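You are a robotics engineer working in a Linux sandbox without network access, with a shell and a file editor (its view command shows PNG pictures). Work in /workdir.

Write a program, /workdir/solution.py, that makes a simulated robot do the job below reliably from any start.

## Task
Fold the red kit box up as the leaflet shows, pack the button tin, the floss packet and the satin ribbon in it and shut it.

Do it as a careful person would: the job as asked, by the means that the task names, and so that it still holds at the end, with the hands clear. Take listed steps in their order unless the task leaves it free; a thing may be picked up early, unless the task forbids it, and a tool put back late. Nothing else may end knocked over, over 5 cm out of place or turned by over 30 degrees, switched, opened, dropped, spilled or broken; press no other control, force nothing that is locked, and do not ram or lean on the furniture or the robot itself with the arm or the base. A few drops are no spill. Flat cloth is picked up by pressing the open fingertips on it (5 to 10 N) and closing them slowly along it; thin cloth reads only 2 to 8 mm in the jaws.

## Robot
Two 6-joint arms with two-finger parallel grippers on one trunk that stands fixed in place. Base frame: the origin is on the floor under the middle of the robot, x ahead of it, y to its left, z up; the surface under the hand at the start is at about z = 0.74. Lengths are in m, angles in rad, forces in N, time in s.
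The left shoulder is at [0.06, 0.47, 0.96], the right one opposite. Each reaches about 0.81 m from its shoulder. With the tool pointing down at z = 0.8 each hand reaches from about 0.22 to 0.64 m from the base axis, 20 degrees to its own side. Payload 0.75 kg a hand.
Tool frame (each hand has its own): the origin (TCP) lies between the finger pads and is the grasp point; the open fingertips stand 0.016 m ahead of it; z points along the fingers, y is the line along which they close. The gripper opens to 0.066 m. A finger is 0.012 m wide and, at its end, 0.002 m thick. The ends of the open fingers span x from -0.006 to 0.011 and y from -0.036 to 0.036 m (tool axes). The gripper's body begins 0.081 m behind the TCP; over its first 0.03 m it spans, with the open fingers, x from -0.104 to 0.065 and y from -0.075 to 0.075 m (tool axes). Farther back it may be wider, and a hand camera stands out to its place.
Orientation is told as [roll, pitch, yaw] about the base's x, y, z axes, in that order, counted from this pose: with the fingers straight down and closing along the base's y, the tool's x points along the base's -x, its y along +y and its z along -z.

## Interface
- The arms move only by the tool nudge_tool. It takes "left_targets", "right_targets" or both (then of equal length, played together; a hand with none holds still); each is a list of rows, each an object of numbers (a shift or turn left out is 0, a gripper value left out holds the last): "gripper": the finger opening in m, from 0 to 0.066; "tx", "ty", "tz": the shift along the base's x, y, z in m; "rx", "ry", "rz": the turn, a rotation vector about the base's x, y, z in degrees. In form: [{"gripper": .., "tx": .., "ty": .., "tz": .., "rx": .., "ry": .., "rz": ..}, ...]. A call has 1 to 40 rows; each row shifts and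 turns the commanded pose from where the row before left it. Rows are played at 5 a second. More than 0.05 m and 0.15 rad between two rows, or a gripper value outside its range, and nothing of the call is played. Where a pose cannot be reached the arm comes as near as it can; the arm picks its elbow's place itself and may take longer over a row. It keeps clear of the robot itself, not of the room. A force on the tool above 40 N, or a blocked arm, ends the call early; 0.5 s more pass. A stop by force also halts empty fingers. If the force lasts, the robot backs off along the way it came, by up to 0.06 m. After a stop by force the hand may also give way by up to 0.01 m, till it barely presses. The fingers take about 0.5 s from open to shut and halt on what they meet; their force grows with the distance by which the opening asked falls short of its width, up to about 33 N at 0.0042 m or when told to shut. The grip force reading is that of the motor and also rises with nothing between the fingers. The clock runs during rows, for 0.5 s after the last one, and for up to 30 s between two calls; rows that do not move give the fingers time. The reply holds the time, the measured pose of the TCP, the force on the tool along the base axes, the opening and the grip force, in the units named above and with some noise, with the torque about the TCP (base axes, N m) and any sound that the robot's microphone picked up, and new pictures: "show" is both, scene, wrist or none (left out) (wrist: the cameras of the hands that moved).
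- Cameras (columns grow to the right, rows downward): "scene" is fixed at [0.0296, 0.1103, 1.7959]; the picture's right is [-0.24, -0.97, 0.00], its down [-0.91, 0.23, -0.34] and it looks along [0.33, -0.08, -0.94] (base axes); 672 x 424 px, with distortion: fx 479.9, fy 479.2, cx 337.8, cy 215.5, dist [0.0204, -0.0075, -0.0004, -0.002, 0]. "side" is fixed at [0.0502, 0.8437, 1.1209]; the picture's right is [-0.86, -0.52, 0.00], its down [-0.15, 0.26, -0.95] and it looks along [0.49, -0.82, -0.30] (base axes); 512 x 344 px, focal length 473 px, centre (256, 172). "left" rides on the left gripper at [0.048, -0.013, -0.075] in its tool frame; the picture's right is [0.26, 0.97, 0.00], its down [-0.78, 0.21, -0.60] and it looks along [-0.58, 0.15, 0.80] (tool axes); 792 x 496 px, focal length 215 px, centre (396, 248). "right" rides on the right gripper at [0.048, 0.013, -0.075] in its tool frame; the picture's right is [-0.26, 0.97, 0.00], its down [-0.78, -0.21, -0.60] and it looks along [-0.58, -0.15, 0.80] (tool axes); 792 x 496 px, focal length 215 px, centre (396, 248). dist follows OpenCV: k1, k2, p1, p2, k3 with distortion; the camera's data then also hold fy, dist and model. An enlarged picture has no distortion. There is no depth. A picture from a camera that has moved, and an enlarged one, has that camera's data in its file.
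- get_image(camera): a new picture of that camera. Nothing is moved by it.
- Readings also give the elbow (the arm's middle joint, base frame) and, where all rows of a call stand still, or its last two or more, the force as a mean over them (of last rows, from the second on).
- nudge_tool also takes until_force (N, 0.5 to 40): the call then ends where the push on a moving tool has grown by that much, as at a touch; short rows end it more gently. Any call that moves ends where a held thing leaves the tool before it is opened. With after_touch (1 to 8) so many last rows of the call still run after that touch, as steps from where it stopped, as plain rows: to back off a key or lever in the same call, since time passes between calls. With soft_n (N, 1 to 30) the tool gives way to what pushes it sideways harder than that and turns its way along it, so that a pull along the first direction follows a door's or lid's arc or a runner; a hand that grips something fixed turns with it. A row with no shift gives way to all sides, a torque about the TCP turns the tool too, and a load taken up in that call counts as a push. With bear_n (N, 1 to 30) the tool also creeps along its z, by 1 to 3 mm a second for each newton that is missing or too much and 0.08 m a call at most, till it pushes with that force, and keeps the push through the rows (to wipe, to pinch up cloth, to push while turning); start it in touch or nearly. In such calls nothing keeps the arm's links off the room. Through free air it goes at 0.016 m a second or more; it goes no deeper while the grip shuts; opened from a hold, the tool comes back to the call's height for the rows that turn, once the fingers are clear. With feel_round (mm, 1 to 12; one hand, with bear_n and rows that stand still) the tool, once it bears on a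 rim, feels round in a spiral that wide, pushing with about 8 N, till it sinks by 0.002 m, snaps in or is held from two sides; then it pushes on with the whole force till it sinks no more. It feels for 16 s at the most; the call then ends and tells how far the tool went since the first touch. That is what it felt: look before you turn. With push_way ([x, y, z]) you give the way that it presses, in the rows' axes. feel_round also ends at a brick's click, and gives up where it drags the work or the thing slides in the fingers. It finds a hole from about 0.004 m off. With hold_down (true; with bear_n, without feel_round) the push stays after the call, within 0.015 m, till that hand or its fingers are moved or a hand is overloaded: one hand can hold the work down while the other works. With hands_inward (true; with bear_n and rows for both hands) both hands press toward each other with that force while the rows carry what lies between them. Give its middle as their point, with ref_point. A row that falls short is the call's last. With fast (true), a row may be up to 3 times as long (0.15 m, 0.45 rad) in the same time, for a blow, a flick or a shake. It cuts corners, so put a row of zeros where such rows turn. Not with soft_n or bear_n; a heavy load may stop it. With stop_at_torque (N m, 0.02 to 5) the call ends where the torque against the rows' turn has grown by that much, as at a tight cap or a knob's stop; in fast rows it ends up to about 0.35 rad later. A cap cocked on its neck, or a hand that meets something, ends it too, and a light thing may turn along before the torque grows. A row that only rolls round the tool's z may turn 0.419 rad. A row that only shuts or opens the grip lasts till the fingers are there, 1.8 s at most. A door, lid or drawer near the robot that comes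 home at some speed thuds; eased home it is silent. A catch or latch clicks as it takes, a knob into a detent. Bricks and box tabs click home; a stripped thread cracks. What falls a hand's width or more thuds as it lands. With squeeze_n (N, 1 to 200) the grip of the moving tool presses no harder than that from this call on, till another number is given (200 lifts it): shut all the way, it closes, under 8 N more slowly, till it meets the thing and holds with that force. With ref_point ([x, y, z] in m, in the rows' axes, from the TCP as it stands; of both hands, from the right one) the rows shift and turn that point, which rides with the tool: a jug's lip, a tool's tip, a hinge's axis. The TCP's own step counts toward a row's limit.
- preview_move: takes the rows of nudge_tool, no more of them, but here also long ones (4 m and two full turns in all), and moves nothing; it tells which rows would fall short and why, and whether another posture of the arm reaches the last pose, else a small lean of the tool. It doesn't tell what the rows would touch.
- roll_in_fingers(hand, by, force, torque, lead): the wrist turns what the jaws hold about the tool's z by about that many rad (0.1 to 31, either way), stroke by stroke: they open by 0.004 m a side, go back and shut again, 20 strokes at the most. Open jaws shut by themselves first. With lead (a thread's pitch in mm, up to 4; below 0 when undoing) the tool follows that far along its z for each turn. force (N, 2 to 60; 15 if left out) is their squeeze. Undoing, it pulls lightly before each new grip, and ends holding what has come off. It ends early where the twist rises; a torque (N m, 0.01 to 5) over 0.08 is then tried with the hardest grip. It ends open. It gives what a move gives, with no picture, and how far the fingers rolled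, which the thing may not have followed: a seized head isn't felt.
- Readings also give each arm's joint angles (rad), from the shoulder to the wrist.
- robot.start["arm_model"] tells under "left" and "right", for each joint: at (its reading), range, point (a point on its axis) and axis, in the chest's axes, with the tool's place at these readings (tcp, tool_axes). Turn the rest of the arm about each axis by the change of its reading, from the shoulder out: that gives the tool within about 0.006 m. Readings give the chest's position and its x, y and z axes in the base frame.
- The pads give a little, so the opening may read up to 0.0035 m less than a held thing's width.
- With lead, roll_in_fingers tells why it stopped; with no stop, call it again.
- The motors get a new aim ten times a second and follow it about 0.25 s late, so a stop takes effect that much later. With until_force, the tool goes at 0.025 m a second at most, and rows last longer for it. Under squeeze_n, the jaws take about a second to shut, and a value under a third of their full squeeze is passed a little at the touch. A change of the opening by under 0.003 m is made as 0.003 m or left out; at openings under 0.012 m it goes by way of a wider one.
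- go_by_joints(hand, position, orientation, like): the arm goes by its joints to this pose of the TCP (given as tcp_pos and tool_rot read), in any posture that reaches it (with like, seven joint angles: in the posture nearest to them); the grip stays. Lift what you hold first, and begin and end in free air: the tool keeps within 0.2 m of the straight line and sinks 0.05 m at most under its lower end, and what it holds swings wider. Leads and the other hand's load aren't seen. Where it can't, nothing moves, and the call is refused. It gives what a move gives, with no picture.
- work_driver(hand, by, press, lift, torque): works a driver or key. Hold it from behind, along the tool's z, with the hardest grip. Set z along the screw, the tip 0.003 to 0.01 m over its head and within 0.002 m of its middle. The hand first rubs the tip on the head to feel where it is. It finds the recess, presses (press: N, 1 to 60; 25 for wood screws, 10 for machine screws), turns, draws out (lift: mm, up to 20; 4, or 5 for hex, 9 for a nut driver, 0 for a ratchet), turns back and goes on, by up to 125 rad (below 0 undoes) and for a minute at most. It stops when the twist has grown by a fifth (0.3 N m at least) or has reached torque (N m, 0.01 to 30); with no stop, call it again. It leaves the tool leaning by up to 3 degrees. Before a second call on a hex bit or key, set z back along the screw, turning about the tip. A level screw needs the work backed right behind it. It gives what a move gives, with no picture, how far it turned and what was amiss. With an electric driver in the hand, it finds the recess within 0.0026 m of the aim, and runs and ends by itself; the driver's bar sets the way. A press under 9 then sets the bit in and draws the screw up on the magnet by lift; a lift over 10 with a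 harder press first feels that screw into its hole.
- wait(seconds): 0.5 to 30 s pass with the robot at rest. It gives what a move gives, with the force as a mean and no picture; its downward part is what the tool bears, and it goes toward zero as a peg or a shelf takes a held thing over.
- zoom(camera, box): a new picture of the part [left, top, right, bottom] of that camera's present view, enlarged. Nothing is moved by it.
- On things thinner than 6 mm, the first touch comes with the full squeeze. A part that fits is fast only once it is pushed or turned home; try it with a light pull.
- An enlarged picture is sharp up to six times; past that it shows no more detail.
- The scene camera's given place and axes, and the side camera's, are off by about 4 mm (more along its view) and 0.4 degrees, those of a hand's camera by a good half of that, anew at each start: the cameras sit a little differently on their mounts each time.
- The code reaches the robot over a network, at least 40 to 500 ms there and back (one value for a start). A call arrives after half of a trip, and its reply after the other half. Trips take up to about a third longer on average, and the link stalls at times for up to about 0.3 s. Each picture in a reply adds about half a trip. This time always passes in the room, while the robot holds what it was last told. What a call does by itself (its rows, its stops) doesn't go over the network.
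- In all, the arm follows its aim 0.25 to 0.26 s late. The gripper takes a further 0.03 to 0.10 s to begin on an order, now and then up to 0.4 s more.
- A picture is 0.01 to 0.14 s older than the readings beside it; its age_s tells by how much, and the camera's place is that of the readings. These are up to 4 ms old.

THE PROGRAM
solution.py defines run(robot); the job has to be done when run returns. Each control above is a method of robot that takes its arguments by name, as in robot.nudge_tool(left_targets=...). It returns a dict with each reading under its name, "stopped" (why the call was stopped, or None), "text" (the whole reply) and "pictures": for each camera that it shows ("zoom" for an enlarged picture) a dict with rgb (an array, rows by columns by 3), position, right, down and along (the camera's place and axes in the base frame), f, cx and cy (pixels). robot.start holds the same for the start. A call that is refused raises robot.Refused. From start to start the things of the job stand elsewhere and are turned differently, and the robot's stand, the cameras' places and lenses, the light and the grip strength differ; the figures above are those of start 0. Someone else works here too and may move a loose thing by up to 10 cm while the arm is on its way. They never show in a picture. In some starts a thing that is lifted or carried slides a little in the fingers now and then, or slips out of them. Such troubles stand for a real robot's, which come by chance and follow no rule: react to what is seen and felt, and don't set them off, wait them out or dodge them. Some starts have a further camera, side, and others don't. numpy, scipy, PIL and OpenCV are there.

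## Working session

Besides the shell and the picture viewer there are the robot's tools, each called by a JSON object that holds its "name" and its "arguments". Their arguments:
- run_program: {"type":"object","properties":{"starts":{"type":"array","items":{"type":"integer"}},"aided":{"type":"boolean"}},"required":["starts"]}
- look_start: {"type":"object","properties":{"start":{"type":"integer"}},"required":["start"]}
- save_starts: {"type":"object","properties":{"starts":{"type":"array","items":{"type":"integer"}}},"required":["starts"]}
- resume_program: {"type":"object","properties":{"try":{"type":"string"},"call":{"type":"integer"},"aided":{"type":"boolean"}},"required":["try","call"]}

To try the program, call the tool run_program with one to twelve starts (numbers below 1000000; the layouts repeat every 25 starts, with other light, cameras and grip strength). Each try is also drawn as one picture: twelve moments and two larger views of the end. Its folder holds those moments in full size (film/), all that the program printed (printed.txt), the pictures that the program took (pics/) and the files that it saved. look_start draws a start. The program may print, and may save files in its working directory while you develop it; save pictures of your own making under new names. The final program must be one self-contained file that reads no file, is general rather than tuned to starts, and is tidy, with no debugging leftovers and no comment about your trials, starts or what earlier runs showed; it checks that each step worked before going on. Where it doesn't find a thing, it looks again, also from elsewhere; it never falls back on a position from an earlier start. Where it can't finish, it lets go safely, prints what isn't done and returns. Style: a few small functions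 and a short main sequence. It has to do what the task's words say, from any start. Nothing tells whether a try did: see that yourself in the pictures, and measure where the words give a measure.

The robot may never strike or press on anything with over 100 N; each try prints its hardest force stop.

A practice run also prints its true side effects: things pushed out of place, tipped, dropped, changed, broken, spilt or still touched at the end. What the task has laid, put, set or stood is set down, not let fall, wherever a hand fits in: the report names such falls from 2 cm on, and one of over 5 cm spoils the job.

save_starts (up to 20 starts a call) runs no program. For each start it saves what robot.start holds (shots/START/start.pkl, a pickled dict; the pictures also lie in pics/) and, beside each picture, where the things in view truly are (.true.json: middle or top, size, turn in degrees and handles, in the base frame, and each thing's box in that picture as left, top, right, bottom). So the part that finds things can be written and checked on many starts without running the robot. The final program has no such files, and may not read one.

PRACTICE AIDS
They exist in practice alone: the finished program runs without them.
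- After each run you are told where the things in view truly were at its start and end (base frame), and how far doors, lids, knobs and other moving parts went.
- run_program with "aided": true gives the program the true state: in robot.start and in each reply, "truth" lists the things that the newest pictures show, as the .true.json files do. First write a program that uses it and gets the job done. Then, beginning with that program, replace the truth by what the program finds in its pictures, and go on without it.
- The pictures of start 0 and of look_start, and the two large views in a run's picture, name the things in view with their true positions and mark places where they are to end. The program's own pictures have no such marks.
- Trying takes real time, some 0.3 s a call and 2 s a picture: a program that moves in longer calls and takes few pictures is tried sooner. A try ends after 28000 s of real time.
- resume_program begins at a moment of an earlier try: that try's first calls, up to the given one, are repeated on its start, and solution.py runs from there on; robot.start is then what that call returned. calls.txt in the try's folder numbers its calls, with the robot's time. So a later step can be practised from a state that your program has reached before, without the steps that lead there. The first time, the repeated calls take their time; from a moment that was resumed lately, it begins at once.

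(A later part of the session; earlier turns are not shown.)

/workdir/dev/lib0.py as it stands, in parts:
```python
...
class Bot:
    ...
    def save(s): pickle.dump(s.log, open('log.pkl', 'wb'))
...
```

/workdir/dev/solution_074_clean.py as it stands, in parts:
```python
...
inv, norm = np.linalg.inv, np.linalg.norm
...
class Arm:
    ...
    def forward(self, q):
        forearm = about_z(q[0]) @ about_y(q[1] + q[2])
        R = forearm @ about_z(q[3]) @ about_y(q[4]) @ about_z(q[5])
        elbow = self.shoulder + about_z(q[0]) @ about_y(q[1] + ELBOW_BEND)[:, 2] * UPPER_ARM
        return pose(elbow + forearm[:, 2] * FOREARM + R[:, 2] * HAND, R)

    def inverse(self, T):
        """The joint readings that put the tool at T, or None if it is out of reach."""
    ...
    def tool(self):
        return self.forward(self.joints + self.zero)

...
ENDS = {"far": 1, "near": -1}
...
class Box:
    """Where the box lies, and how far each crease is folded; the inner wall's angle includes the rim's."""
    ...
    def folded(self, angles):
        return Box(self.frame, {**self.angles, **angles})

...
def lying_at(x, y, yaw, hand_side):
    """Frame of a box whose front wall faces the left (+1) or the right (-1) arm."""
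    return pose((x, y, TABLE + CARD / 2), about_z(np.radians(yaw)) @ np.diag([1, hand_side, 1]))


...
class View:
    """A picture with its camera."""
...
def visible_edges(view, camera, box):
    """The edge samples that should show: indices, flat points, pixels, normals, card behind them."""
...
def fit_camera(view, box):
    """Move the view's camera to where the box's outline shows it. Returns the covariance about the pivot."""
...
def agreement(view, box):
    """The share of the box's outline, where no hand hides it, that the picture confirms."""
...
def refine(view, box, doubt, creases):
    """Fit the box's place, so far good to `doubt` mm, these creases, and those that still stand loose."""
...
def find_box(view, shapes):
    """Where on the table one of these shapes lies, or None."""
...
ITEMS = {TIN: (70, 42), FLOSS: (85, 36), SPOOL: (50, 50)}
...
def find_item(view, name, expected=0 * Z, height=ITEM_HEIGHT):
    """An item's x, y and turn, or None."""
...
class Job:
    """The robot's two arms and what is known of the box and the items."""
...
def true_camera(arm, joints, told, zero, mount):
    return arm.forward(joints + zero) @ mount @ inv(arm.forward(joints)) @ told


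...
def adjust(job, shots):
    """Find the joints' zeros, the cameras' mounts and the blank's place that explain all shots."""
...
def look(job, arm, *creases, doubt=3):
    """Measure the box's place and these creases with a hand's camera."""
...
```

View /tmp/w/t108.png

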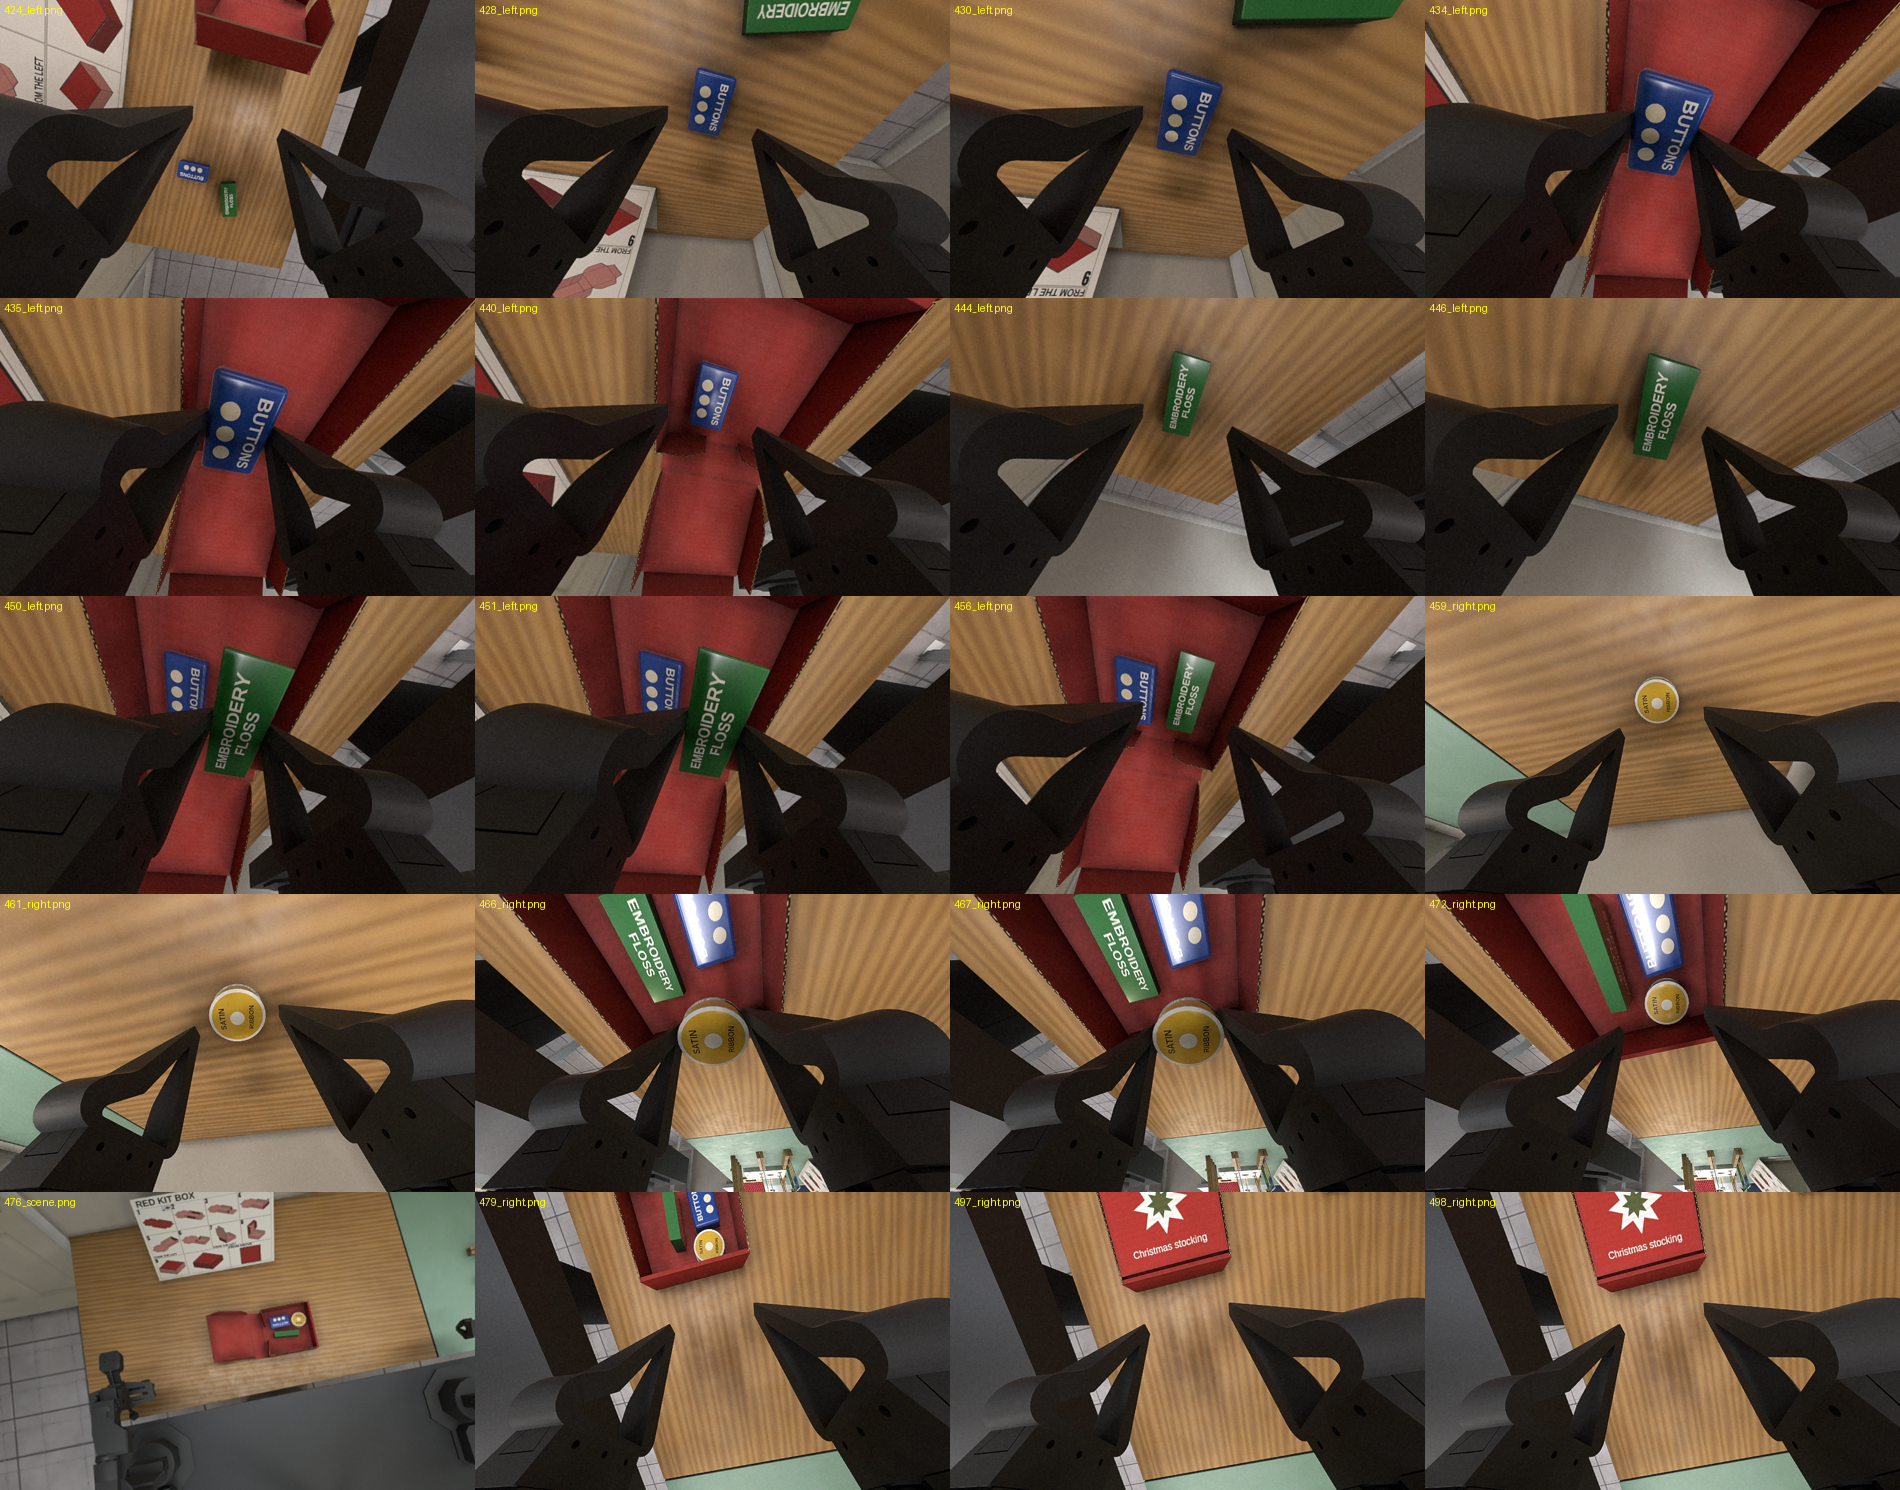

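```bash
cd /workdir; cat src/d_vision.py; ls dev
```

```text
# ------------------------------------------------------------------ vision

class View:
    """A picture with its camera."""

    def __init__(self, picture):
        self.rgb = picture["rgb"]
        U, _, V = np.linalg.svd(np.array([picture["right"], picture["down"], picture["along"]]).T)
        self.camera = pose(1000 * np.array(picture["position"]), U @ V)
        self.focal = np.array([picture["f"], picture.get("fy", picture["f"])])
        self.centre = np.array([picture["cx"], picture["cy"]]) - 0.5
        self.dist = picture.get("dist", [0] * 5)
        self.log = np.log(cv2.GaussianBlur(self.rgb.astype("f"), (0, 0), 0.7) + 6)
        self.redness = self.log @ np.float32([1, -1.5, 0.5])
        dark = (self.log[..., 0] < np.log(120)) & (self.log[..., 0] - self.log[..., 2] < 0.55)
        item = self.log[..., 1:].max(axis=-1) - self.log[..., 0] > 0.3
        self.votes = np.where(dark | item, 0, np.where(self.redness > 0.45, 1, -1)).astype("f")

    def project(self, points, camera=None):
        p = carry(inv(self.camera if camera is None else camera), points)
        x, y = np.moveaxis(p[..., :2] / np.maximum(p[..., 2:], 1), -1, 0)
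        k1, k2, p1, p2, k3 = self.dist
        r = np.minimum(x * x + y * y, 2)
        s = 1 + r * (k1 + r * (k2 + r * k3))
        bent = [x * s + 2 * p1 * x * y + p2 * (r + 2 * x * x), y * s + p1 * (r + 2 * y * y) + 2 * p2 * x * y]
        return np.stack(bent, -1) * self.focal + self.centre

    def through(self, pixels):
        """Points on the lines of sight of these pixels."""
        rays = np.insert((pixels - self.centre) / self.focal, 2, 1, axis=-1)
        return carry(self.camera, 100 * rays)

    def shows(self, pixels):
        return np.all((pixels > 1) & (pixels < np.array(self.rgb.shape[1::-1]) - 2), axis=-1)


def sample(image, pixels):
    return cv2.remap(image, pixels.astype("f"), None, cv2.INTER_LINEAR, borderMode=cv2.BORDER_REPLICATE)


def outline_samples(spacing=3.0):
    """Points along all panels' edges: the panel's number, the point, the outward normal."""
    found = []
    for number, (name, (_, _, _, outline)) in enumerate(PANELS.items()):
        for corners, sign in [(outline, 1)] + [(slot[::-1], -1) for slot in SLOTS if name == "base"]:
            corners = np.c_[corners, np.zeros(len(corners))]
            for a, b in zip(corners, np.roll(corners, -1, 0)):
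                count = int(norm(b - a) / spacing)
                normal = sign * np.cross(unit(b - a), Z)
                found += [(number, a + (b - a) * (k + 0.5) / count, normal) for k in range(count)]
    return [np.array(column) for column in zip(*found)]


def blank_map():
    """The flat blank at two pixels a millimetre: each panel's number, and -1 beside it."""
    chart = np.full((1600, 1600), -1, np.int16)
    shapes = [(panel[3], number) for number, panel in enumerate(PANELS.values())] + [(s, -1) for s in SLOTS]
    for corners, number in shapes:
        cv2.fillPoly(chart, [np.int32(np.round(2 * np.array(corners) + 800))], number)
    return chart


EDGE_PANEL, EDGE_POINT, EDGE_NORMAL = outline_samples()
BLANK = blank_map()


def first_hit(frames, eye, points):
    """The panel that each ray from the eye through a point meets first (-1: none), and how far off."""
    panel, depth = np.full(len(points), -1), np.full(len(points), np.inf)
    for number, frame in enumerate(inv(frames)):
        start, ray = carry(frame, eye), (points - eye) @ frame[:3, :3].T
        t = -start[2] / (ray[:, 2] + 1e-9)
        column, row = np.clip(2 * (start + t[:, None] * ray)[:, :2] + 800.5, 0, 1599).astype(int).T
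        hit = (BLANK[row, column] == number) & (t > 0) & (t < depth)
        panel[hit], depth[hit] = number, t[hit]
    return panel, depth


def panel_frames(box):
    return np.array([box.panel(name) for name in PANELS])


def placed(frames, points, which=slice(None)):
    T = frames[EDGE_PANEL[which]]
    return np.einsum("nij,nj->ni", T[:, :3, :3], points) + T[:, :3, 3]


def visible_edges(view, camera, box):
    """The edge samples that should show: indices, flat points, pixels, normals, card behind them."""
    frames, eye = panel_frames(box), camera[:3, 3]
    middle, faces = placed(frames, EDGE_POINT), frames[EDGE_PANEL, :3, 2]
    facing = np.sum(faces * (eye - middle), axis=1) / norm(eye - middle, axis=1)
    flat = EDGE_POINT + np.sign(facing)[:, None] * Z * CARD / 2
    pixels = view.project(placed(frames, flat), camera)
    along = view.project(placed(frames, flat + np.cross(Z, EDGE_NORMAL)), camera) - pixels
    outward = view.project(placed(frames, flat + EDGE_NORMAL), camera) - pixels
    normals = along[:, ::-1] * [1, -1] / (norm(along, axis=1)[:, None] + 1e-9)
    normals *= np.sign(np.sum(normals * outward, axis=1))[:, None]
    hidden = first_hit(frames, eye, placed(frames, EDGE_POINT - EDGE_NORMAL))[1] < 0.99
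    behind = first_hit(frames, eye, placed(frames, EDGE_POINT + 3 * EDGE_NORMAL))[0]
    alike = (behind >= 0) & (abs(np.sum(faces * frames[behind, :3, 2], axis=1)) > 0.9)
    ahead = carry(inv(camera), middle)[:, 2] > 20
    which = np.flatnonzero(ahead & view.shows(pixels) & ~hidden & ~alike)
    return which, flat[which], pixels[which], normals[which], behind[which] >= 0


def edge_offsets(view, pixels, normals, on_card, reach):
    """How far along each normal the picture has the card's edge; NaN where it has none."""
    steps = np.arange(-reach - 2, reach + 2.1, 0.5)
    line = pixels[:, None] + steps[None, :, None] * normals[:, None]
    red, light = sample(view.redness, line), sample(view.log[..., 0], line)
    votes = sample(view.votes, line) * view.shows(line)
    inner, outer = votes[:, :-8], votes[:, 8:]
    reddening, dimming = red[:, 3:-5] - red[:, 5:-3], light[:, 3:-5] - light[:, 5:-3]
    border = (inner > 0.5) & (outer < -0.5) & (red[:, :-8] - red[:, 8:] > 0.3)
    fold = (np.maximum(inner, outer) > 0.5) & (np.minimum(abs(inner), abs(outer)) > 0.3)
    slope = np.where(on_card[:, None], fold * (np.hypot(reddening, dimming) - 0.03), border * reddening)
    steps, index = steps[4:-4], np.arange(len(pixels))
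    best = np.argmax(slope * np.exp(-0.5 * (steps / reach) ** 2), axis=1)
    around = np.arange(-2, 3)
    weight = np.maximum(slope[index[:, None], np.clip(best[:, None] + around, 0, len(steps) - 1)], 0) ** 2
    offsets = steps[best] + 0.5 * weight @ around / (weight.sum(axis=1) + 1e-9)
    return np.where(slope[index, best] > 0.03, offsets, np.nan)


def fit_edges(view, model, sigma, reaches=(40, 28, 18, 12, 8, 5, 3, 3)):
    """Fit model(x) -> (camera, box) to the picture. Returns x and its covariance."""
    sigma = np.array(sigma, float)
    x, covariance = 0 * sigma, np.diag(sigma ** 2)
    for reach in reaches:
        which, flat, pixels, normals, on_card = visible_edges(view, *model(x))
        if len(which) < 10:
            break
        offsets = edge_offsets(view, pixels, normals, on_card, reach)
        ok = ~np.isnan(offsets)
        slopes = []
        for nudge in 0.01 * np.eye(len(x)):
            camera, box = model(x + nudge)
            moved = view.project(placed(panel_frames(box), flat[ok], which[ok]), camera) - pixels[ok]
            slopes.append(np.sum(moved * normals[ok], axis=1) / 0.01)
        J, step, scale = np.array(slopes).T, 0 * x, max(0.8, reach / 5)
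        for _ in range(8):
            error = offsets[ok] - J @ step
            weight = np.where(on_card[ok], 0.1, 0.25) / (scale ** 2 + error ** 2)
            covariance = inv(J.T @ (weight[:, None] * J) + np.diag(sigma ** -2))
            step = covariance @ (J.T @ (weight * offsets[ok]) - x / sigma ** 2)
        x = x + step
    return x, covariance


PIVOT = pose(90 * Z)


def fit_camera(view, box):
    """Move the view's camera to where the box's outline shows it. Returns the covariance about the pivot."""
    pivot = view.camera @ PIVOT

    def model(x):
        return pivot @ twist(x) @ inv(PIVOT), box

    x, covariance = fit_edges(view, model, [15, 15, 15, 4, 4, 4])
    view.camera = model(x)[0]
    return covariance


def shifted(box, x):
    """The box moved on the table by x, y and a turn."""
    return Box(pose([x[0], x[1], 0]) @ turn(Z, x[2], box.frame[:3, 3]) @ box.frame, box.angles)


def agreement(view, box):
    """The share of the box's outline, where no hand hides it, that the picture confirms."""
    _, _, pixels, normals, on_card = visible_edges(view, view.camera, box)
    if not len(pixels):
        return 0
    beside = sample(view.votes, np.array([pixels - 4 * normals, pixels + 4 * normals]))
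    plain = ~on_card & np.all(abs(beside) > 0.5, axis=0)
    return np.sum(plain & ~np.isnan(edge_offsets(view, pixels, normals, on_card, 3))) / max(20, plain.sum())


def likeness(view, box):
    """How well the picture shows the box in this shape: by its red area and by its edges."""
    _, _, pixels, normals, on_card = visible_edges(view, view.camera, box)
    if not len(pixels):
        return 0
    grid = np.mgrid[:view.rgb.shape[1]:6, :view.rgb.shape[0]:6].reshape(2, -1).T
    columns, rows = grid[first_hit(panel_frames(box), view.camera[:3, 3], view.through(grid))[0] >= 0].T
    found = ~np.isnan(edge_offsets(view, pixels, normals, on_card, 2))
    return 3 * view.votes[rows, columns].sum() + np.sum(found - 0.5 * abs(sample(view.votes, pixels[None])[0]))


def crease_range(name):
    low = -60 if "ear" in name.split() else 0
    return low, {"inner": 184, "front": 97, "back": 97, "lid": 97}.get(name, 116)


def scan(view, box, creases):
    """Try these creases at all angles. Two shapes can look alike, so keep the best one and its best rival."""
    trials = product(*(range(*crease_range(name), 4 * len(creases)) for name in creases))
    ranked = sorted(trials, key=lambda angles: -likeness(view, box.folded(dict(zip(creases, angles)))))
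    rivals = [angles for angles in ranked if norm(np.subtract(angles, ranked[0])) > 14]
    return [box.folded(dict(zip(creases, angles))) for angles in ranked[:1] + rivals[:1]]


def refine(view, box, doubt, creases):
    """Fit the box's place, so far good to `doubt` mm, these creases, and those that still stand loose."""
    loose = [name for name in PANELS if ("side" in name or "ear" in name or name in ("front", "inner"))
             and box.angles["inner"] < 170 and max(box.angles[name], box.angles[PANELS[name][0]]) > 35]
    names = sorted({*creases, *loose})

    def model(x):
        return view.camera, shifted(box, x).folded({name: box.angles[name] + a for name, a in zip(names, x[3:])})

    sigma = [doubt, doubt, doubt / 3] + [8 if name in (*creases, "inner") else 3 for name in names]
    reaches = [reach for reach in (30, 20, 12, 8, 5, 3, 3) if reach <= max(8, 3 * doubt)]
    return model(fit_edges(view, model, sigma, reaches)[0])[1]


# The table as seen from above: rows run along x and columns along y.
MAP_STEP = 2.5
MAP_X, MAP_Y = np.arange(0, 900, MAP_STEP), np.arange(-750, 750, MAP_STEP)
MAP = np.stack(np.meshgrid(MAP_X, MAP_Y, indexing="ij"), -1)
ON_TABLE = (abs(MAP[..., 1]) < 660) & (MAP[..., 0] > 170)


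def level(places, height):
    return np.insert(places, 2, TABLE + height, axis=-1)


def from_above(view, image, height=0.0):
    """A picture laid on a level plane; zero where it shows nothing, or only at a grazing angle."""
    points = level(MAP, height)
    pixels, rays = view.project(points), points - view.camera[:3, 3]
    laid = sample(image, pixels)
    laid[~view.shows(pixels) | (rays @ view.camera[:3, 2] < 20) | (norm(rays, axis=-1) > -2.2 * rays[..., 2])] = 0
    return laid


def find_box(view, shapes):
    """Where on the table one of these shapes lies, or None."""
    votes = cv2.copyMakeBorder(from_above(view, view.votes), 160, 160, 160, 160, cv2.BORDER_CONSTANT)
    trials = []
    for box in shapes:
        places = MAP[:320, :320] - MAP[160, 160] + box.frame[:2, 3]
        hit = first_hit(panel_frames(box), view.camera[:3, 3], level(places, 0).reshape(-1, 3))[0]
        outline = (hit >= 0).reshape(320, 320).astype("f")
        for yaw in np.arange(-70, 71, 2.0):
            template = cv2.warpAffine(outline, cv2.getRotationMatrix2D((160, 160), yaw, 1), (320, 320))
            _, score, _, (column, row) = cv2.minMaxLoc(cv2.matchTemplate(votes, template, cv2.TM_CCORR))
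            shift = np.array([row * MAP_STEP, MAP_Y[0] + column * MAP_STEP]) - box.frame[:2, 3]
            trials.append((score / outline.sum(), shifted(box, [*shift, yaw])))
    score, box = max(trials, key=lambda trial: trial[0])
    return box if score > 0.4 else None


TIN, FLOSS, SPOOL = "button tin", "floss packet", "satin ribbon"
ITEMS = {TIN: (70, 42), FLOSS: (85, 36), SPOOL: (50, 50)}
ITEM_HEIGHT = 18


def bare_table(view):
    """Where the view shows the table's wood."""
    red, green, blue = np.moveaxis(from_above(view, view.log), -1, 0)
    return (red - blue > 0.5) & (red > green) & (from_above(view, view.votes) < 0)


def far_obstacles(view):
    """Where, far out on the table, something larger than the items stands, such as the leaflet."""
    covered = np.uint8(~bare_table(view) & (MAP[..., 0] > 580))
    return MAP[cv2.morphologyEx(covered, cv2.MORPH_OPEN, np.ones((25, 25))) > 0]


def mean_under(image, mask):
    return cv2.filter2D(image, -1, np.float32(mask / mask.sum()))


def ring_mean(image, inner=9, outer=19):
    radius = norm(MAP[:29, :29] - MAP[14, 14], axis=-1)
    return mean_under(image, (inner <= radius) & (radius <= outer))


def ring_spread(image, *radii):
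    return np.sqrt(abs(ring_mean(image ** 2, *radii) - ring_mean(image, *radii) ** 2))


def peak(score, least):
    return np.r_[MAP.reshape(-1, 2)[score.argmax()], 0] if score.max() > least else None


def oblong(name, yaw, margin):
    places = (MAP[:51, :51] - MAP[25, 25]) @ about_z(np.radians(yaw))[:2, :2]
    return np.clip(0.5 + np.min(np.array(ITEMS[name]) / 2 + margin - abs(places), axis=-1) / MAP_STEP, 0, 1)


def find_oblong(view, name, height, colour):
    """Find an item by its colour and size. Glare and the fingers count neither for nor against."""
    warm = (view.log[..., 0] - view.log[..., 2] > 0.45) & (view.log[..., 0] > np.log(70))
    top, bottom = (cv2.morphologyEx(from_above(view, np.float32(np.where(colour, 1, -1 * warm)), h),
                                    cv2.MORPH_CLOSE, np.ones((5, 5))) for h in (height, height - ITEM_HEIGHT))
    votes = np.minimum(top, bottom)
    coloured, yaws = np.maximum(votes, 0), np.arange(0, 180, 6)
    scores = np.array([mean_under(votes, oblong(name, yaw, 0))
                       - mean_under(coloured, oblong(name, yaw, 14) - oblong(name, yaw, 6)) for yaw in yaws])
    scores *= ON_TABLE
    if scores.max() < 0.35:
        return None
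    turns, rows, columns = good = np.nonzero(scores > scores.max() - 0.05)
    weights = scores[good] - scores.max() + 0.05
    yaw = np.angle(weights @ np.exp(2j * np.radians(yaws[turns])), deg=True) / 2
    return np.r_[weights @ MAP[rows, columns] / weights.sum(), yaw]


def find_spool(view, height, expected):
    """The ribbon's spool has a yellow label with a white middle and a white rim."""
    red, green, blue = np.moveaxis(from_above(view, view.log, height), -1, 0)
    pale = blue - 0.7 * green
    label, rim = ring_mean(pale), ring_mean(pale, 22.3, 24.6)
    contrast = np.minimum(ring_mean(pale, 0, 4) - label, 2 * (rim - label))
    score = contrast / (ring_spread(pale) + 0.03)
    score += 0.9 * (norm(MAP - expected[:2], axis=-1) < 20)
    yellow = (ring_mean(red) > np.log(60)) & (ring_mean(green - blue) > 0.15) & (ring_mean(red - green) < 0.55)
    return peak(score * (ON_TABLE & yellow), 2.3)


def find_white_disc(view, height):
    """Upside down or in glare, the spool is a plain white disc."""
    red, _, blue = np.moveaxis(from_above(view, view.log, height), -1, 0)
    pale, disc, around = blue - red, (0, 21), (28, 34)
    contrast = ring_mean(pale, *disc) - ring_mean(pale, *around)
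    score = contrast / (2 * ring_spread(pale, *disc) + ring_spread(pale, *around) + 0.03)
    white = (ring_mean(blue, *disc) > np.log(80)) & (abs(ring_mean(pale, *disc)) < 0.5)
    return peak(score * (ON_TABLE & white), 2)


def find_item(view, name, expected=0 * Z, height=ITEM_HEIGHT):
    """An item's x, y and turn, or None."""
    red, green, blue = np.moveaxis(view.log, -1, 0)
    if name == TIN:
        return find_oblong(view, name, height, (blue - red > 0.25) & (blue - green > 0.18))
    if name == FLOSS:
        return find_oblong(view, name, height, (green - red > 0.25) & (green - blue > 0.25))
    place = find_spool(view, height, expected)
    return find_white_disc(view, height) if place is None else place
all.py
b.py
check.py
common.py
drop.py
e1.py
e2.py
e3.py
e4.py
e5.py
e6.py
harness.py
kin.py
lib0.py
lib1.py
lift.py
looks.py
mk.py
mont.py
off.py
p.sh
post.py
q.sh
r61.py
r63.py
r65.py
r71.py
r72.py
replay.py
s1.py
s10.py
s11.py
s12.py
s2.py
s3.py
s4.py
s5.py
s6.py
s7.py
s8.py
s9.py
show.sh
solution_059.py
solution_067_clean.py
solution_073_clean.py
solution_074_clean.py
tolock.py
vis0.py
```

```bash
cd /workdir; cat dev/replay.py | head -60; cat dev/harness.py | head -120; cat dev/all.py dev/mk.py; cat runs/075_start108/pics/434_left.json
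```

```text
"""pictures of a run by call number"""
exec(open('/workdir/dev/looks.py').read())
def shots_of(run):
    d=glob.glob(f'/workdir/runs/{run}*')[0]; snaps,looks,calls=pickle.load(open(d+'/dev.pkl','rb'))
    got=[(n,kw['camera'],r) for n,name,kw,r in calls if name=='get_image']
    files=sorted([f for f in glob.glob(d+'/pics/*.png') if not os.path.basename(f).startswith('000')],key=lambda f:int(os.path.basename(f).split('_')[0]))
    files=files[len(files)-len(got):]; out={}
    for (n,cam,r),f in zip(got,files):
        assert f.endswith(cam+'.png'),(f,cam)
        out[n]=dict(cam=cam,file=f,truth=r.get('truth'),reply=[q for k,_,_,q in calls if k<=n and 'left_joint angles' in q][-1])
    return out,snaps,looks,calls
class R0: start=pickle.load(open('/workdir/shots/0/start.pkl','rb'))
def job_at(snaps,name):
    job=Job(R0); st,arms,frame,angles=pickle.loads(snaps[name][1]); job.__dict__.update(st); job.box=Box(frame,angles)
    for a,s in zip(job.arms,arms): a.__dict__.update(s)
    return job
def view_at(job,s):
    v=View(picture(s['file']))
    if s['cam']=='scene': v.camera=inv(job.scene_error)@v.camera
    else:
        a=job.arms[s['cam']=='right']; a.take_readings(s['reply']); v.camera=true_camera(a,a.joints,v.camera,a.zero,a.mount)
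    return v

# ======================= DEV HARNESS =======================
import pickle, traceback, base64, inspect, time
np.set_printoptions(precision=1, suppress=True, linewidth=220)
def short_name(n, side):
    n = n[12:]; r, l = ('near', 'far') if side > 0 else ('far', 'near')
    n = n.replace('right', r).replace('left', l).replace('lid wing', 'wing')
    return {'front wall': 'front', 'wall top': 'rim', 'inner wall': 'inner', 'back wall': 'back', 'lid flap': 'flap'}.get(n, n)
class Proxy:
    def __init__(s, robot): s.r = robot; s.start = robot.start; s.Refused = robot.Refused; s.n = 0; s.truth = robot.start.get('truth'); s.last = robot.start; s.snaps = {}; s.looks = []; s.calls = []; s.known = {}
    def __getattr__(s, name):
        def f(**kw):
            r = getattr(s.r, name)(**kw); s.n += 1
            if r.get('pictures'): s.truth = r.get('truth'); s.known.update({t['name']: t for t in s.truth or []})
            if 'clock' in r: s.last = r
            s.calls.append((s.n, name, kw, {k: v for k, v in r.items() if k != 'pictures'}))
            if r.get('heard') or r['stopped']: print(f'  #{s.n} !!', (r['stopped'] or '')[:150], r.get('heard') or '', where())
            return r
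        return f
def where(): return '<'.join([s.function for s in inspect.stack(0)[2:9] if s.function not in ('send', 'go', 'play', 'f', 'look', 'survey', 'persist', 'run', '<lambda>')][:3])
def true_box(job):
    side = job.side; T = job.robot.truth or []; ang = dict(job.box.angles); piv = {}; c = None
    for t in T:
        if t['name'] == 'red kit box': c = t
        elif 'now' in t and t['name'].startswith('red kit box'):
            n = short_name(t['name'], side)
            if n in PANELS: piv[n] = 1000 * np.array(t['pivot'])
    for k, t in job.robot.known.items():
        if 'now' in t and k.startswith('red kit box'): ang[short_name(k, side)] = t['now']
    if 'red kit box inner wall' in job.robot.known: ang['inner'] += ang['rim']
    G = getattr(job, 'G', np.eye(4)); b0 = Box(inv(G) @ job.box.frame, ang)
    def f(x):
        b = shifted(b0, x); e = [x * 1e-3]
        if c: e.append(b.frame[:2, 3] - 1000 * np.array(c['centre'][:2]))
        for n, p in piv.items():
            e.append(np.cross(p - b.spot(n, 0, 0), b.way(np.cross(PANELS[n][1], Z), n)) * (1 if PANELS[n][0] == 'base' or abs(ang[PANELS[n][0]]) < 2 else 0.3))
        return np.concatenate(e)
    return Box(G @ shifted(b0, least_squares(f, np.zeros(3)).x).frame, ang), c, set(piv)
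def abbr(n): return ''.join(w[0] for w in n.split()) if ' ' in n else n
def place_of(b): return f"({b.frame[0,3]:.0f},{b.frame[1,3]:.0f},{b.yaw:.1f})"
def brief(b): return place_of(b) + ' ' + ' '.join(f"{abbr(n)}={a:.0f}" for n, a in b.angles.items() if abs(a) > 1.5)
_look, _agreement, _play, _find_item, _persist, _adjust = look, agreement, play, find_item, persist, adjust
LAST = {}; VERB = [0]
def agreement(view, box):
    LAST.update(view=view, box=box, agree=_agreement(view, box)); return LAST['agree']
def look(job, arm, *creases, doubt=3):
    belief = (job.box.frame, dict(job.box.angles)); LAST.pop('agree', None)
    try: _look(job, arm, *creases, doubt=doubt)
    finally:
        if 'agree' in LAST:
            e = LAST['box']; b, c, seen = true_box(job); d = e.frame[:2, 3] - b.frame[:2, 3]
            job.robot.looks.append(dict(n=job.robot.n, arm=arm.name, camera=LAST['view'].camera, creases=creases, belief=belief, true=(b.frame, dict(b.angles)), seen=seen, doubt=doubt))
            odd = norm(d) > 3 or abs(e.yaw - b.yaw) > 1.2
            print(f'  #{job.robot.n} {"F" if arm is job.front else "L"}', *(f'{abbr(n)} {e.angles[n]:.0f}/{b.angles[n]:.0f}' for n in creases + ('flap',) * ('lid' in creases)), place_of(e) if odd or not creases else '',
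                  f'ERR {d} {e.yaw - b.yaw:.1f}' if odd else '', f"a={LAST['agree']:.2f}" if LAST['agree'] < 0.7 else '', f"tilt {c['tilt']}" if c and c['tilt'] else '')
def adjust(job, shots):
    LAST['cal'] = (len(shots), round(_adjust(job, shots), 1)); return LAST['cal'][1]
def find_item(view, name, *a):
    p = _find_item(view, name, *a); r = JOB.robot; t = r.known.get(name); w = where(); tp = t and carry(getattr(JOB, 'G', np.eye(4)), 1000 * np.array(t['centre']))
    e = p[:2] - tp[:2] if t and p is not None else None
    if not {'clear_table', 'check_contents'} & set(w.split('<')[:2]) and 'contents_show' not in w or (e is not None and norm(e) > 12):
        print(f'  #{r.n} {name.split()[1]}', p if p is None else p.round(), f'err {e}' if e is not None and norm(e) > 2.5 else '', f"true {tp} {t['yaw']} tilt {t['tilt']}" if t and (p is None or t['tilt']) else '', w.replace('sight<', '').split('<')[0])
    return p
def play(plans, **o):
    try: _play(plans, **o)
    finally:
      for self in plans:
        r = self.robot.last; e = self.tool[:3, 3] - self.goal[:3, 3]
        if VERB[0]: print(f"#{self.robot.n} t={r['clock']:.0f} {self.name[0]} {where()} err{e} rot{rotation_between(self.goal, self.tool)} F{np.array(r[self.name+'_wrist_force'])} w={self.opening:.1f}")
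def snap(job, name):
    st = {k: v for k, v in job.__dict__.items() if k not in ('robot', 'arms', 'box')}
    job.robot.snaps[name] = (job.robot.n, pickle.dumps((st, [{k: v for k, v in a.__dict__.items() if k not in ('robot', 'other')} for a in job.arms], job.box.frame, job.box.angles)))
def restore(job, n, blob):
    st, arms, frame, angles = pickle.loads(base64.b64decode(blob)); job.__dict__.update(st); job.box = Box(frame, angles); job.robot.n = n
    for a, d in zip(job.arms, arms): a.__dict__.update(d)
NAMES = 'cal near far ears hem front lock fear near_ear fwing nwing flap back tin floss ribbon shut'.split()
def steps(job, last=None):
    for name, (_, place, step) in list(zip(NAMES, STEPS))[NAMES.index(FROM) + 1 if FROM in NAMES else 0:]:
        if not persist(job, place, step): print('GAVE UP', name); break
        if name == 'cal': job.G = job.box.frame @ inv(true_box(job)[0].frame); print('  cal', LAST['cal'], 'side', job.side, place_of(job.box), 'G', job.box.frame[:2, 3] - carry(inv(job.G), job.box.frame[:3, 3])[:2])
        snap(job, name); print(f'== {name} #{job.robot.n} t={job.robot.last["clock"]:.0f}')
        if name == last: return
    let_go(job); job.scene(); print('END', brief(true_box(job)[0]), f't={job.robot.last["clock"]:.0f}')
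def tip_in_box(job, arm, finger=None):
    T = arm.tool; return carry(inv(job.box.frame), T[:3, 3] + fingertip(T[:3, :3], arm.opening, finger, [-Z])) + [0, 0, CARD / 2]
def force(job, arm): return inv(job.box.frame)[:3, :3] @ job.robot.last[arm.name + '_wrist_force']
def run(robot):
    global JOB
    robot = Proxy(robot); JOB = job = Job(robot)
    try:
        if RESUME: restore(job, *min(RESUME, key=lambda r: norm(np.subtract(r[0], robot.start['left_joint angles'] + robot.start['right_joint angles'])))[1:])
        if RESUME: snap(job, 'resumed')
        script(job)
    except Exception: print(traceback.format_exc())
    pickle.dump((robot.snaps, robot.looks, robot.calls), open('dev.pkl', 'wb'))
    print('\n' * 3000)
def script(job): steps(job)
"""mk.py script.py [snapname try...]: build solution.py for a dev run"""
import sys,glob,pickle,base64
s=''.join(open(f).read() for f in sorted(glob.glob('/workdir/src/[a-y]_*.py')))+open('/workdir/dev/harness.py').read()
res=[]
for t in sys.argv[3:]:
    d=glob.glob(f'/workdir/runs/{t}*')[0]; snaps,_,calls=pickle.load(open(d+'/dev.pkl','rb')); n,blob=snaps[sys.argv[2]]
    q=[r['left_joint angles']+r['right_joint angles'] for k,_,_,r in calls if k<=n and 'left_joint angles' in r][-1]
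    res.append((q,n,base64.b64encode(blob).decode())); print('resume',d.split('/')[-1],'call',n)
s+=f'RESUME = {res!r}\nFROM = {(sys.argv+[None])[2]!r}\n'+open(sys.argv[1]).read()
compile(s,'solution.py','exec'); open('/workdir/solution.py','w').write(s)
{"position": [0.4499, -0.0292, 0.9027], "right": [-0.9586, -0.2845, 0.0068], "down": [-0.2275, 0.7803, 0.5826], "along": [-0.1711, 0.557, -0.8127], "f": 215.1, "cx": 396.0, "cy": 248.0, "age_s": 0.031}
```

{"name": "save_starts", "arguments": {"starts": [108,98,106]}}

```text
shots/108: start.pkl, pics/000_scene.true.json, pics/000_right.true.json, pics/000_left.true.json, pics/000_side.true.json
shots/98: start.pkl, pics/000_scene.true.json, pics/000_right.true.json, pics/000_left.true.json, pics/000_side.true.json
shots/106: start.pkl, pics/000_scene.true.json, pics/000_right.true.json, pics/000_left.true.json, pics/000_side.true.json
```

```bash
cd /workdir; cat > /tmp/w/rp.py <<'E'
import sys,glob,json,pickle,os; sys.path.insert(0,'/workdir')
exec(''.join(open(f).read() for f in sorted(glob.glob('/workdir/src/[a-y]_*.py'))))
from PIL import Image
np.set_printoptions(precision=1,suppress=True,linewidth=200)
def picture(f): return dict(json.load(open(f[:-3]+'json')),rgb=np.array(Image.open(f).convert('RGB')))
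def load(run,start):
    class R: pass
    R.start=pickle.load(open(f'/workdir/shots/{start}/start.pkl','rb'))
    job=Job(R); cin={a.name:inv(a.forward(a.joints))@View(R.start['pictures'][a.name]).camera for a in job.arms}
    files=sorted(f for f in glob.glob(f'/workdir/runs/{run}_start{start}/pics/*.png') if '/000' not in f)
    def raw(f):
        v=View(picture(f)); a=job.arms[f.endswith('right.png')]; z=a.zero; a.zero=np.zeros(6); a.joints=a.inverse(v.camera@inv(cin[a.name])); a.zero=z
        return v,a
    def view(f):
        if isinstance(f,int): f=[g for g in files if os.path.basename(g).startswith(f'{f:03d}')][0]
        if f.endswith('scene.png'):
            v=View(picture(f)); v.camera=inv(job.scene_error)@v.camera; return v,None
        v,a=raw(f); v.camera=true_camera(a,a.joints,v.camera,a.zero,a.mount); return v,a
    job.box=find_box(view(files[0])[0],[Box(lying_at(430,0,0,s)) for s in(1,-1)]); shots=()
    for f in files[1:11]:
        v,a=raw(f); told=v.camera; v.camera=true_camera(a,a.joints,told,a.zero,a.mount); cov=fit_camera(v,job.box)
        if agreement(v,job.box)>0.7: shots+=((a,a.joints,told,inv(job.box.frame)@v.camera,cov),); m=adjust(job,shots)
    job.scene_error=refine(view(files[11])[0],job.box,10,()).frame@inv(job.box.frame)
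    print('cal',len(shots),round(m,1),job.box.frame[:2,3],round(job.box.yaw,1),job.side)
    return job,files,view
OPENBOX={**{e+p:90 for e in ENDS for p in(' side',' front ear',' back ear',' wing')},'front':90,'rim':90,'inner':180,'back':34,'flap':62}
def show(view,box,out):
    im=view.rgb.copy(); _,_,px,_,on=visible_edges(view,view.camera,box)
    for p,o in zip(px,on): cv2.circle(im,tuple(np.int32(p.round())),1,(0,255,255) if o else (255,255,0),-1)
    if out: Image.fromarray(im).save(out)
    return im
E
cat > /tmp/w/p108.py <<'E'
exec(open('/tmp/w/rp.py').read())
job,files,view=load('075',108)
job.box=Box(lying_at(392,0,0,job.side)).folded(OPENBOX)
ims=[]
for n in (416,424,434,440,450,456,466,472,479):
    v,a=view(n); out=[]
    for doubt,cr in((3,()),(3,('back',)),(10,('back',))):
        b=refine(v,job.box,doubt,cr); out.append(f"{b.frame[:2,3]} {b.yaw:.1f} back {b.angles['back']:.0f} a={agreement(v,b):.2f}")
    print(n,a.name,a.tool[:3,3],' | '.join(out))
    if n in(440,456,472):
        for name in ITEMS: print('    ',name,find_item(v,name))
    ims.append(show(v,b,None))
Image.fromarray(np.vstack([np.hstack(ims[k:k+3]) for k in(0,3,6)])).resize((1900,1190)).save('/tmp/w/t108.png')
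E
python3 /tmp/w/p108.py
```

```text
cal 10 2.4 [354.6 120.5] -39.4 -1
416 left [396.7 350.7 903.3] [391.8   0.8] 0.2 back 34 a=0.08 | [391.8   1.3] 0.2 back 33 a=0.10 | [392.2   5. ] 0.6 back 33 a=0.16
424 left [401.1 350.7 959.5] [395.7  -3. ] 0.5 back 34 a=0.13 | [396.9  -4.7] 0.8 back 34 a=0.14 | [400.9 -13.4] 0.3 back 33 a=0.96
434 left [431.2  20.2 827.6] [396.3  -2. ] 0.0 back 34 a=0.49 | [396.3  -3.5] 0.1 back 33 a=0.55 | [400.5  -2.3] 1.3 back 33 a=0.68
440 left [428.7  10.1 831.9] [396.   -1.5] -0.0 back 34 a=0.56 | [395.9  -3.2] 0.0 back 33 a=0.57 | [396.2  -7.9] -0.2 back 33 a=0.65
     button tin [429.8  10.8 -89.4]
     floss packet None
     satin ribbon None
450 left [373.1   4.  829.1] [394.9   0.1] -0.3 back 34 a=0.55 | [394.8   0.8] -0.1 back 33 a=0.58 | [397.9   2.1] 0.9 back 33 a=0.64
456 left [370.3  -0.3 834.5] [394.4  -1.4] -0.5 back 34 a=0.58 | [394.3  -2.4] -0.6 back 33 a=0.56 | [398.6  -6.4] 0.5 back 33 a=0.72
     button tin [427.6  12.5 -89. ]
     floss packet [370.4   3.2 -89.6]
     satin ribbon None
466 right [417.2 -59.8 828.3] [398.9  -2.2] -0.0 back 34 a=0.49 | [398.9  -2.2] -0.0 back 34 a=0.49 | [399.   15.1] -0.2 back 34 a=0.42
472 right [415.  -53.  828.1] [389.    0.2] -0.1 back 34 a=0.42 | [389.    0.2] -0.1 back 34 a=0.42 | [389.  -11.3] -0.1 back 34 a=0.92
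     button tin None
     floss packet None
     satin ribbon [420.  -57.5   0. ]
479 right [ 398.3 -186.6  898.6] [388.7  -9.8] 0.0 back 34 a=0.99 | [388.7  -9.8] 0.0 back 34 a=0.99 | [388.7 -10. ] 0.0 back 34 a=1.00
```

```bash
cd /workdir; cat > /tmp/w/p108.py <<'E'
exec(open('/tmp/w/rp.py').read())
job,files,view=load('075',108)
job.box=Box(lying_at(392,0,0,job.side)).folded({**OPENBOX,'back':0})
ims=[]
for n,doubt,cr,pre in ((402,10,(),{}),(407,3,('back',),{}),(416,3,('back',),{'back':18}),(424,3,('back',),{'back':34}),(434,3,(),{}),(450,3,(),{}),(466,3,(),{}),(479,3,(),{})):
    v,a=view(n); job.view=lambda arm:v; job.box.angles.update(pre)
    try: look(job,a,*cr,doubt=doubt)
    except Trouble as t: print(t)
    b=job.box
    print(n,a.name,a.tool[:3,3],f"{b.frame[:2,3]} {b.yaw:.1f} back {b.angles['back']:.0f} a={agreement(v,b):.2f}")
    ims.append(show(v,b,None))
for n,back in((403,0),(476,34)):
    v,_=view(n); b=refine(v,job.box.folded({'back':back}),6,()); print(n,b.frame[:2,3],b.yaw,agreement(v,b))
ims.append(cv2.resize(show(v,b,None),(792,496)))
Image.fromarray(np.vstack([np.hstack(ims[k:k+3]) for k in(0,3,6)])).resize((1900,1190)).save('/tmp/w/t108.png')
E
python3 /tmp/w/p108.py
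```

```text
cal 10 2.4 [354.6 120.5] -39.4 -1
402 right [ 392.9 -169.9  849.9] [398.4  -9. ] 0.9 back 0 a=0.99
407 left [392.3 351.1 851.3] [401.8 -11.1] 0.8 back -0 a=0.98
416 left [396.7 350.7 903.3] [402.6 -11.9] 0.4 back 18 a=0.96
424 left [401.1 350.7 959.5] [401.1 -13.4] 0.4 back 33 a=0.96
434 left [431.2  20.2 827.6] [400.7  -5.1] 1.2 back 33 a=0.72
450 left [373.1   4.  829.1] [399.1  -4.1] 0.7 back 33 a=0.68
466 right [417.2 -59.8 828.3] [398.8  -6.6] 0.3 back 33 a=0.52
479 right [ 398.3 -186.6  898.6] [388.7 -10. ] 0.0 back 33 a=1.00
403 [402.4  -8.3] 1.1650386431796937 0.9282371294851794
476 [392.4  -9.2] 0.7255484397817515 0.9341894060995185
```

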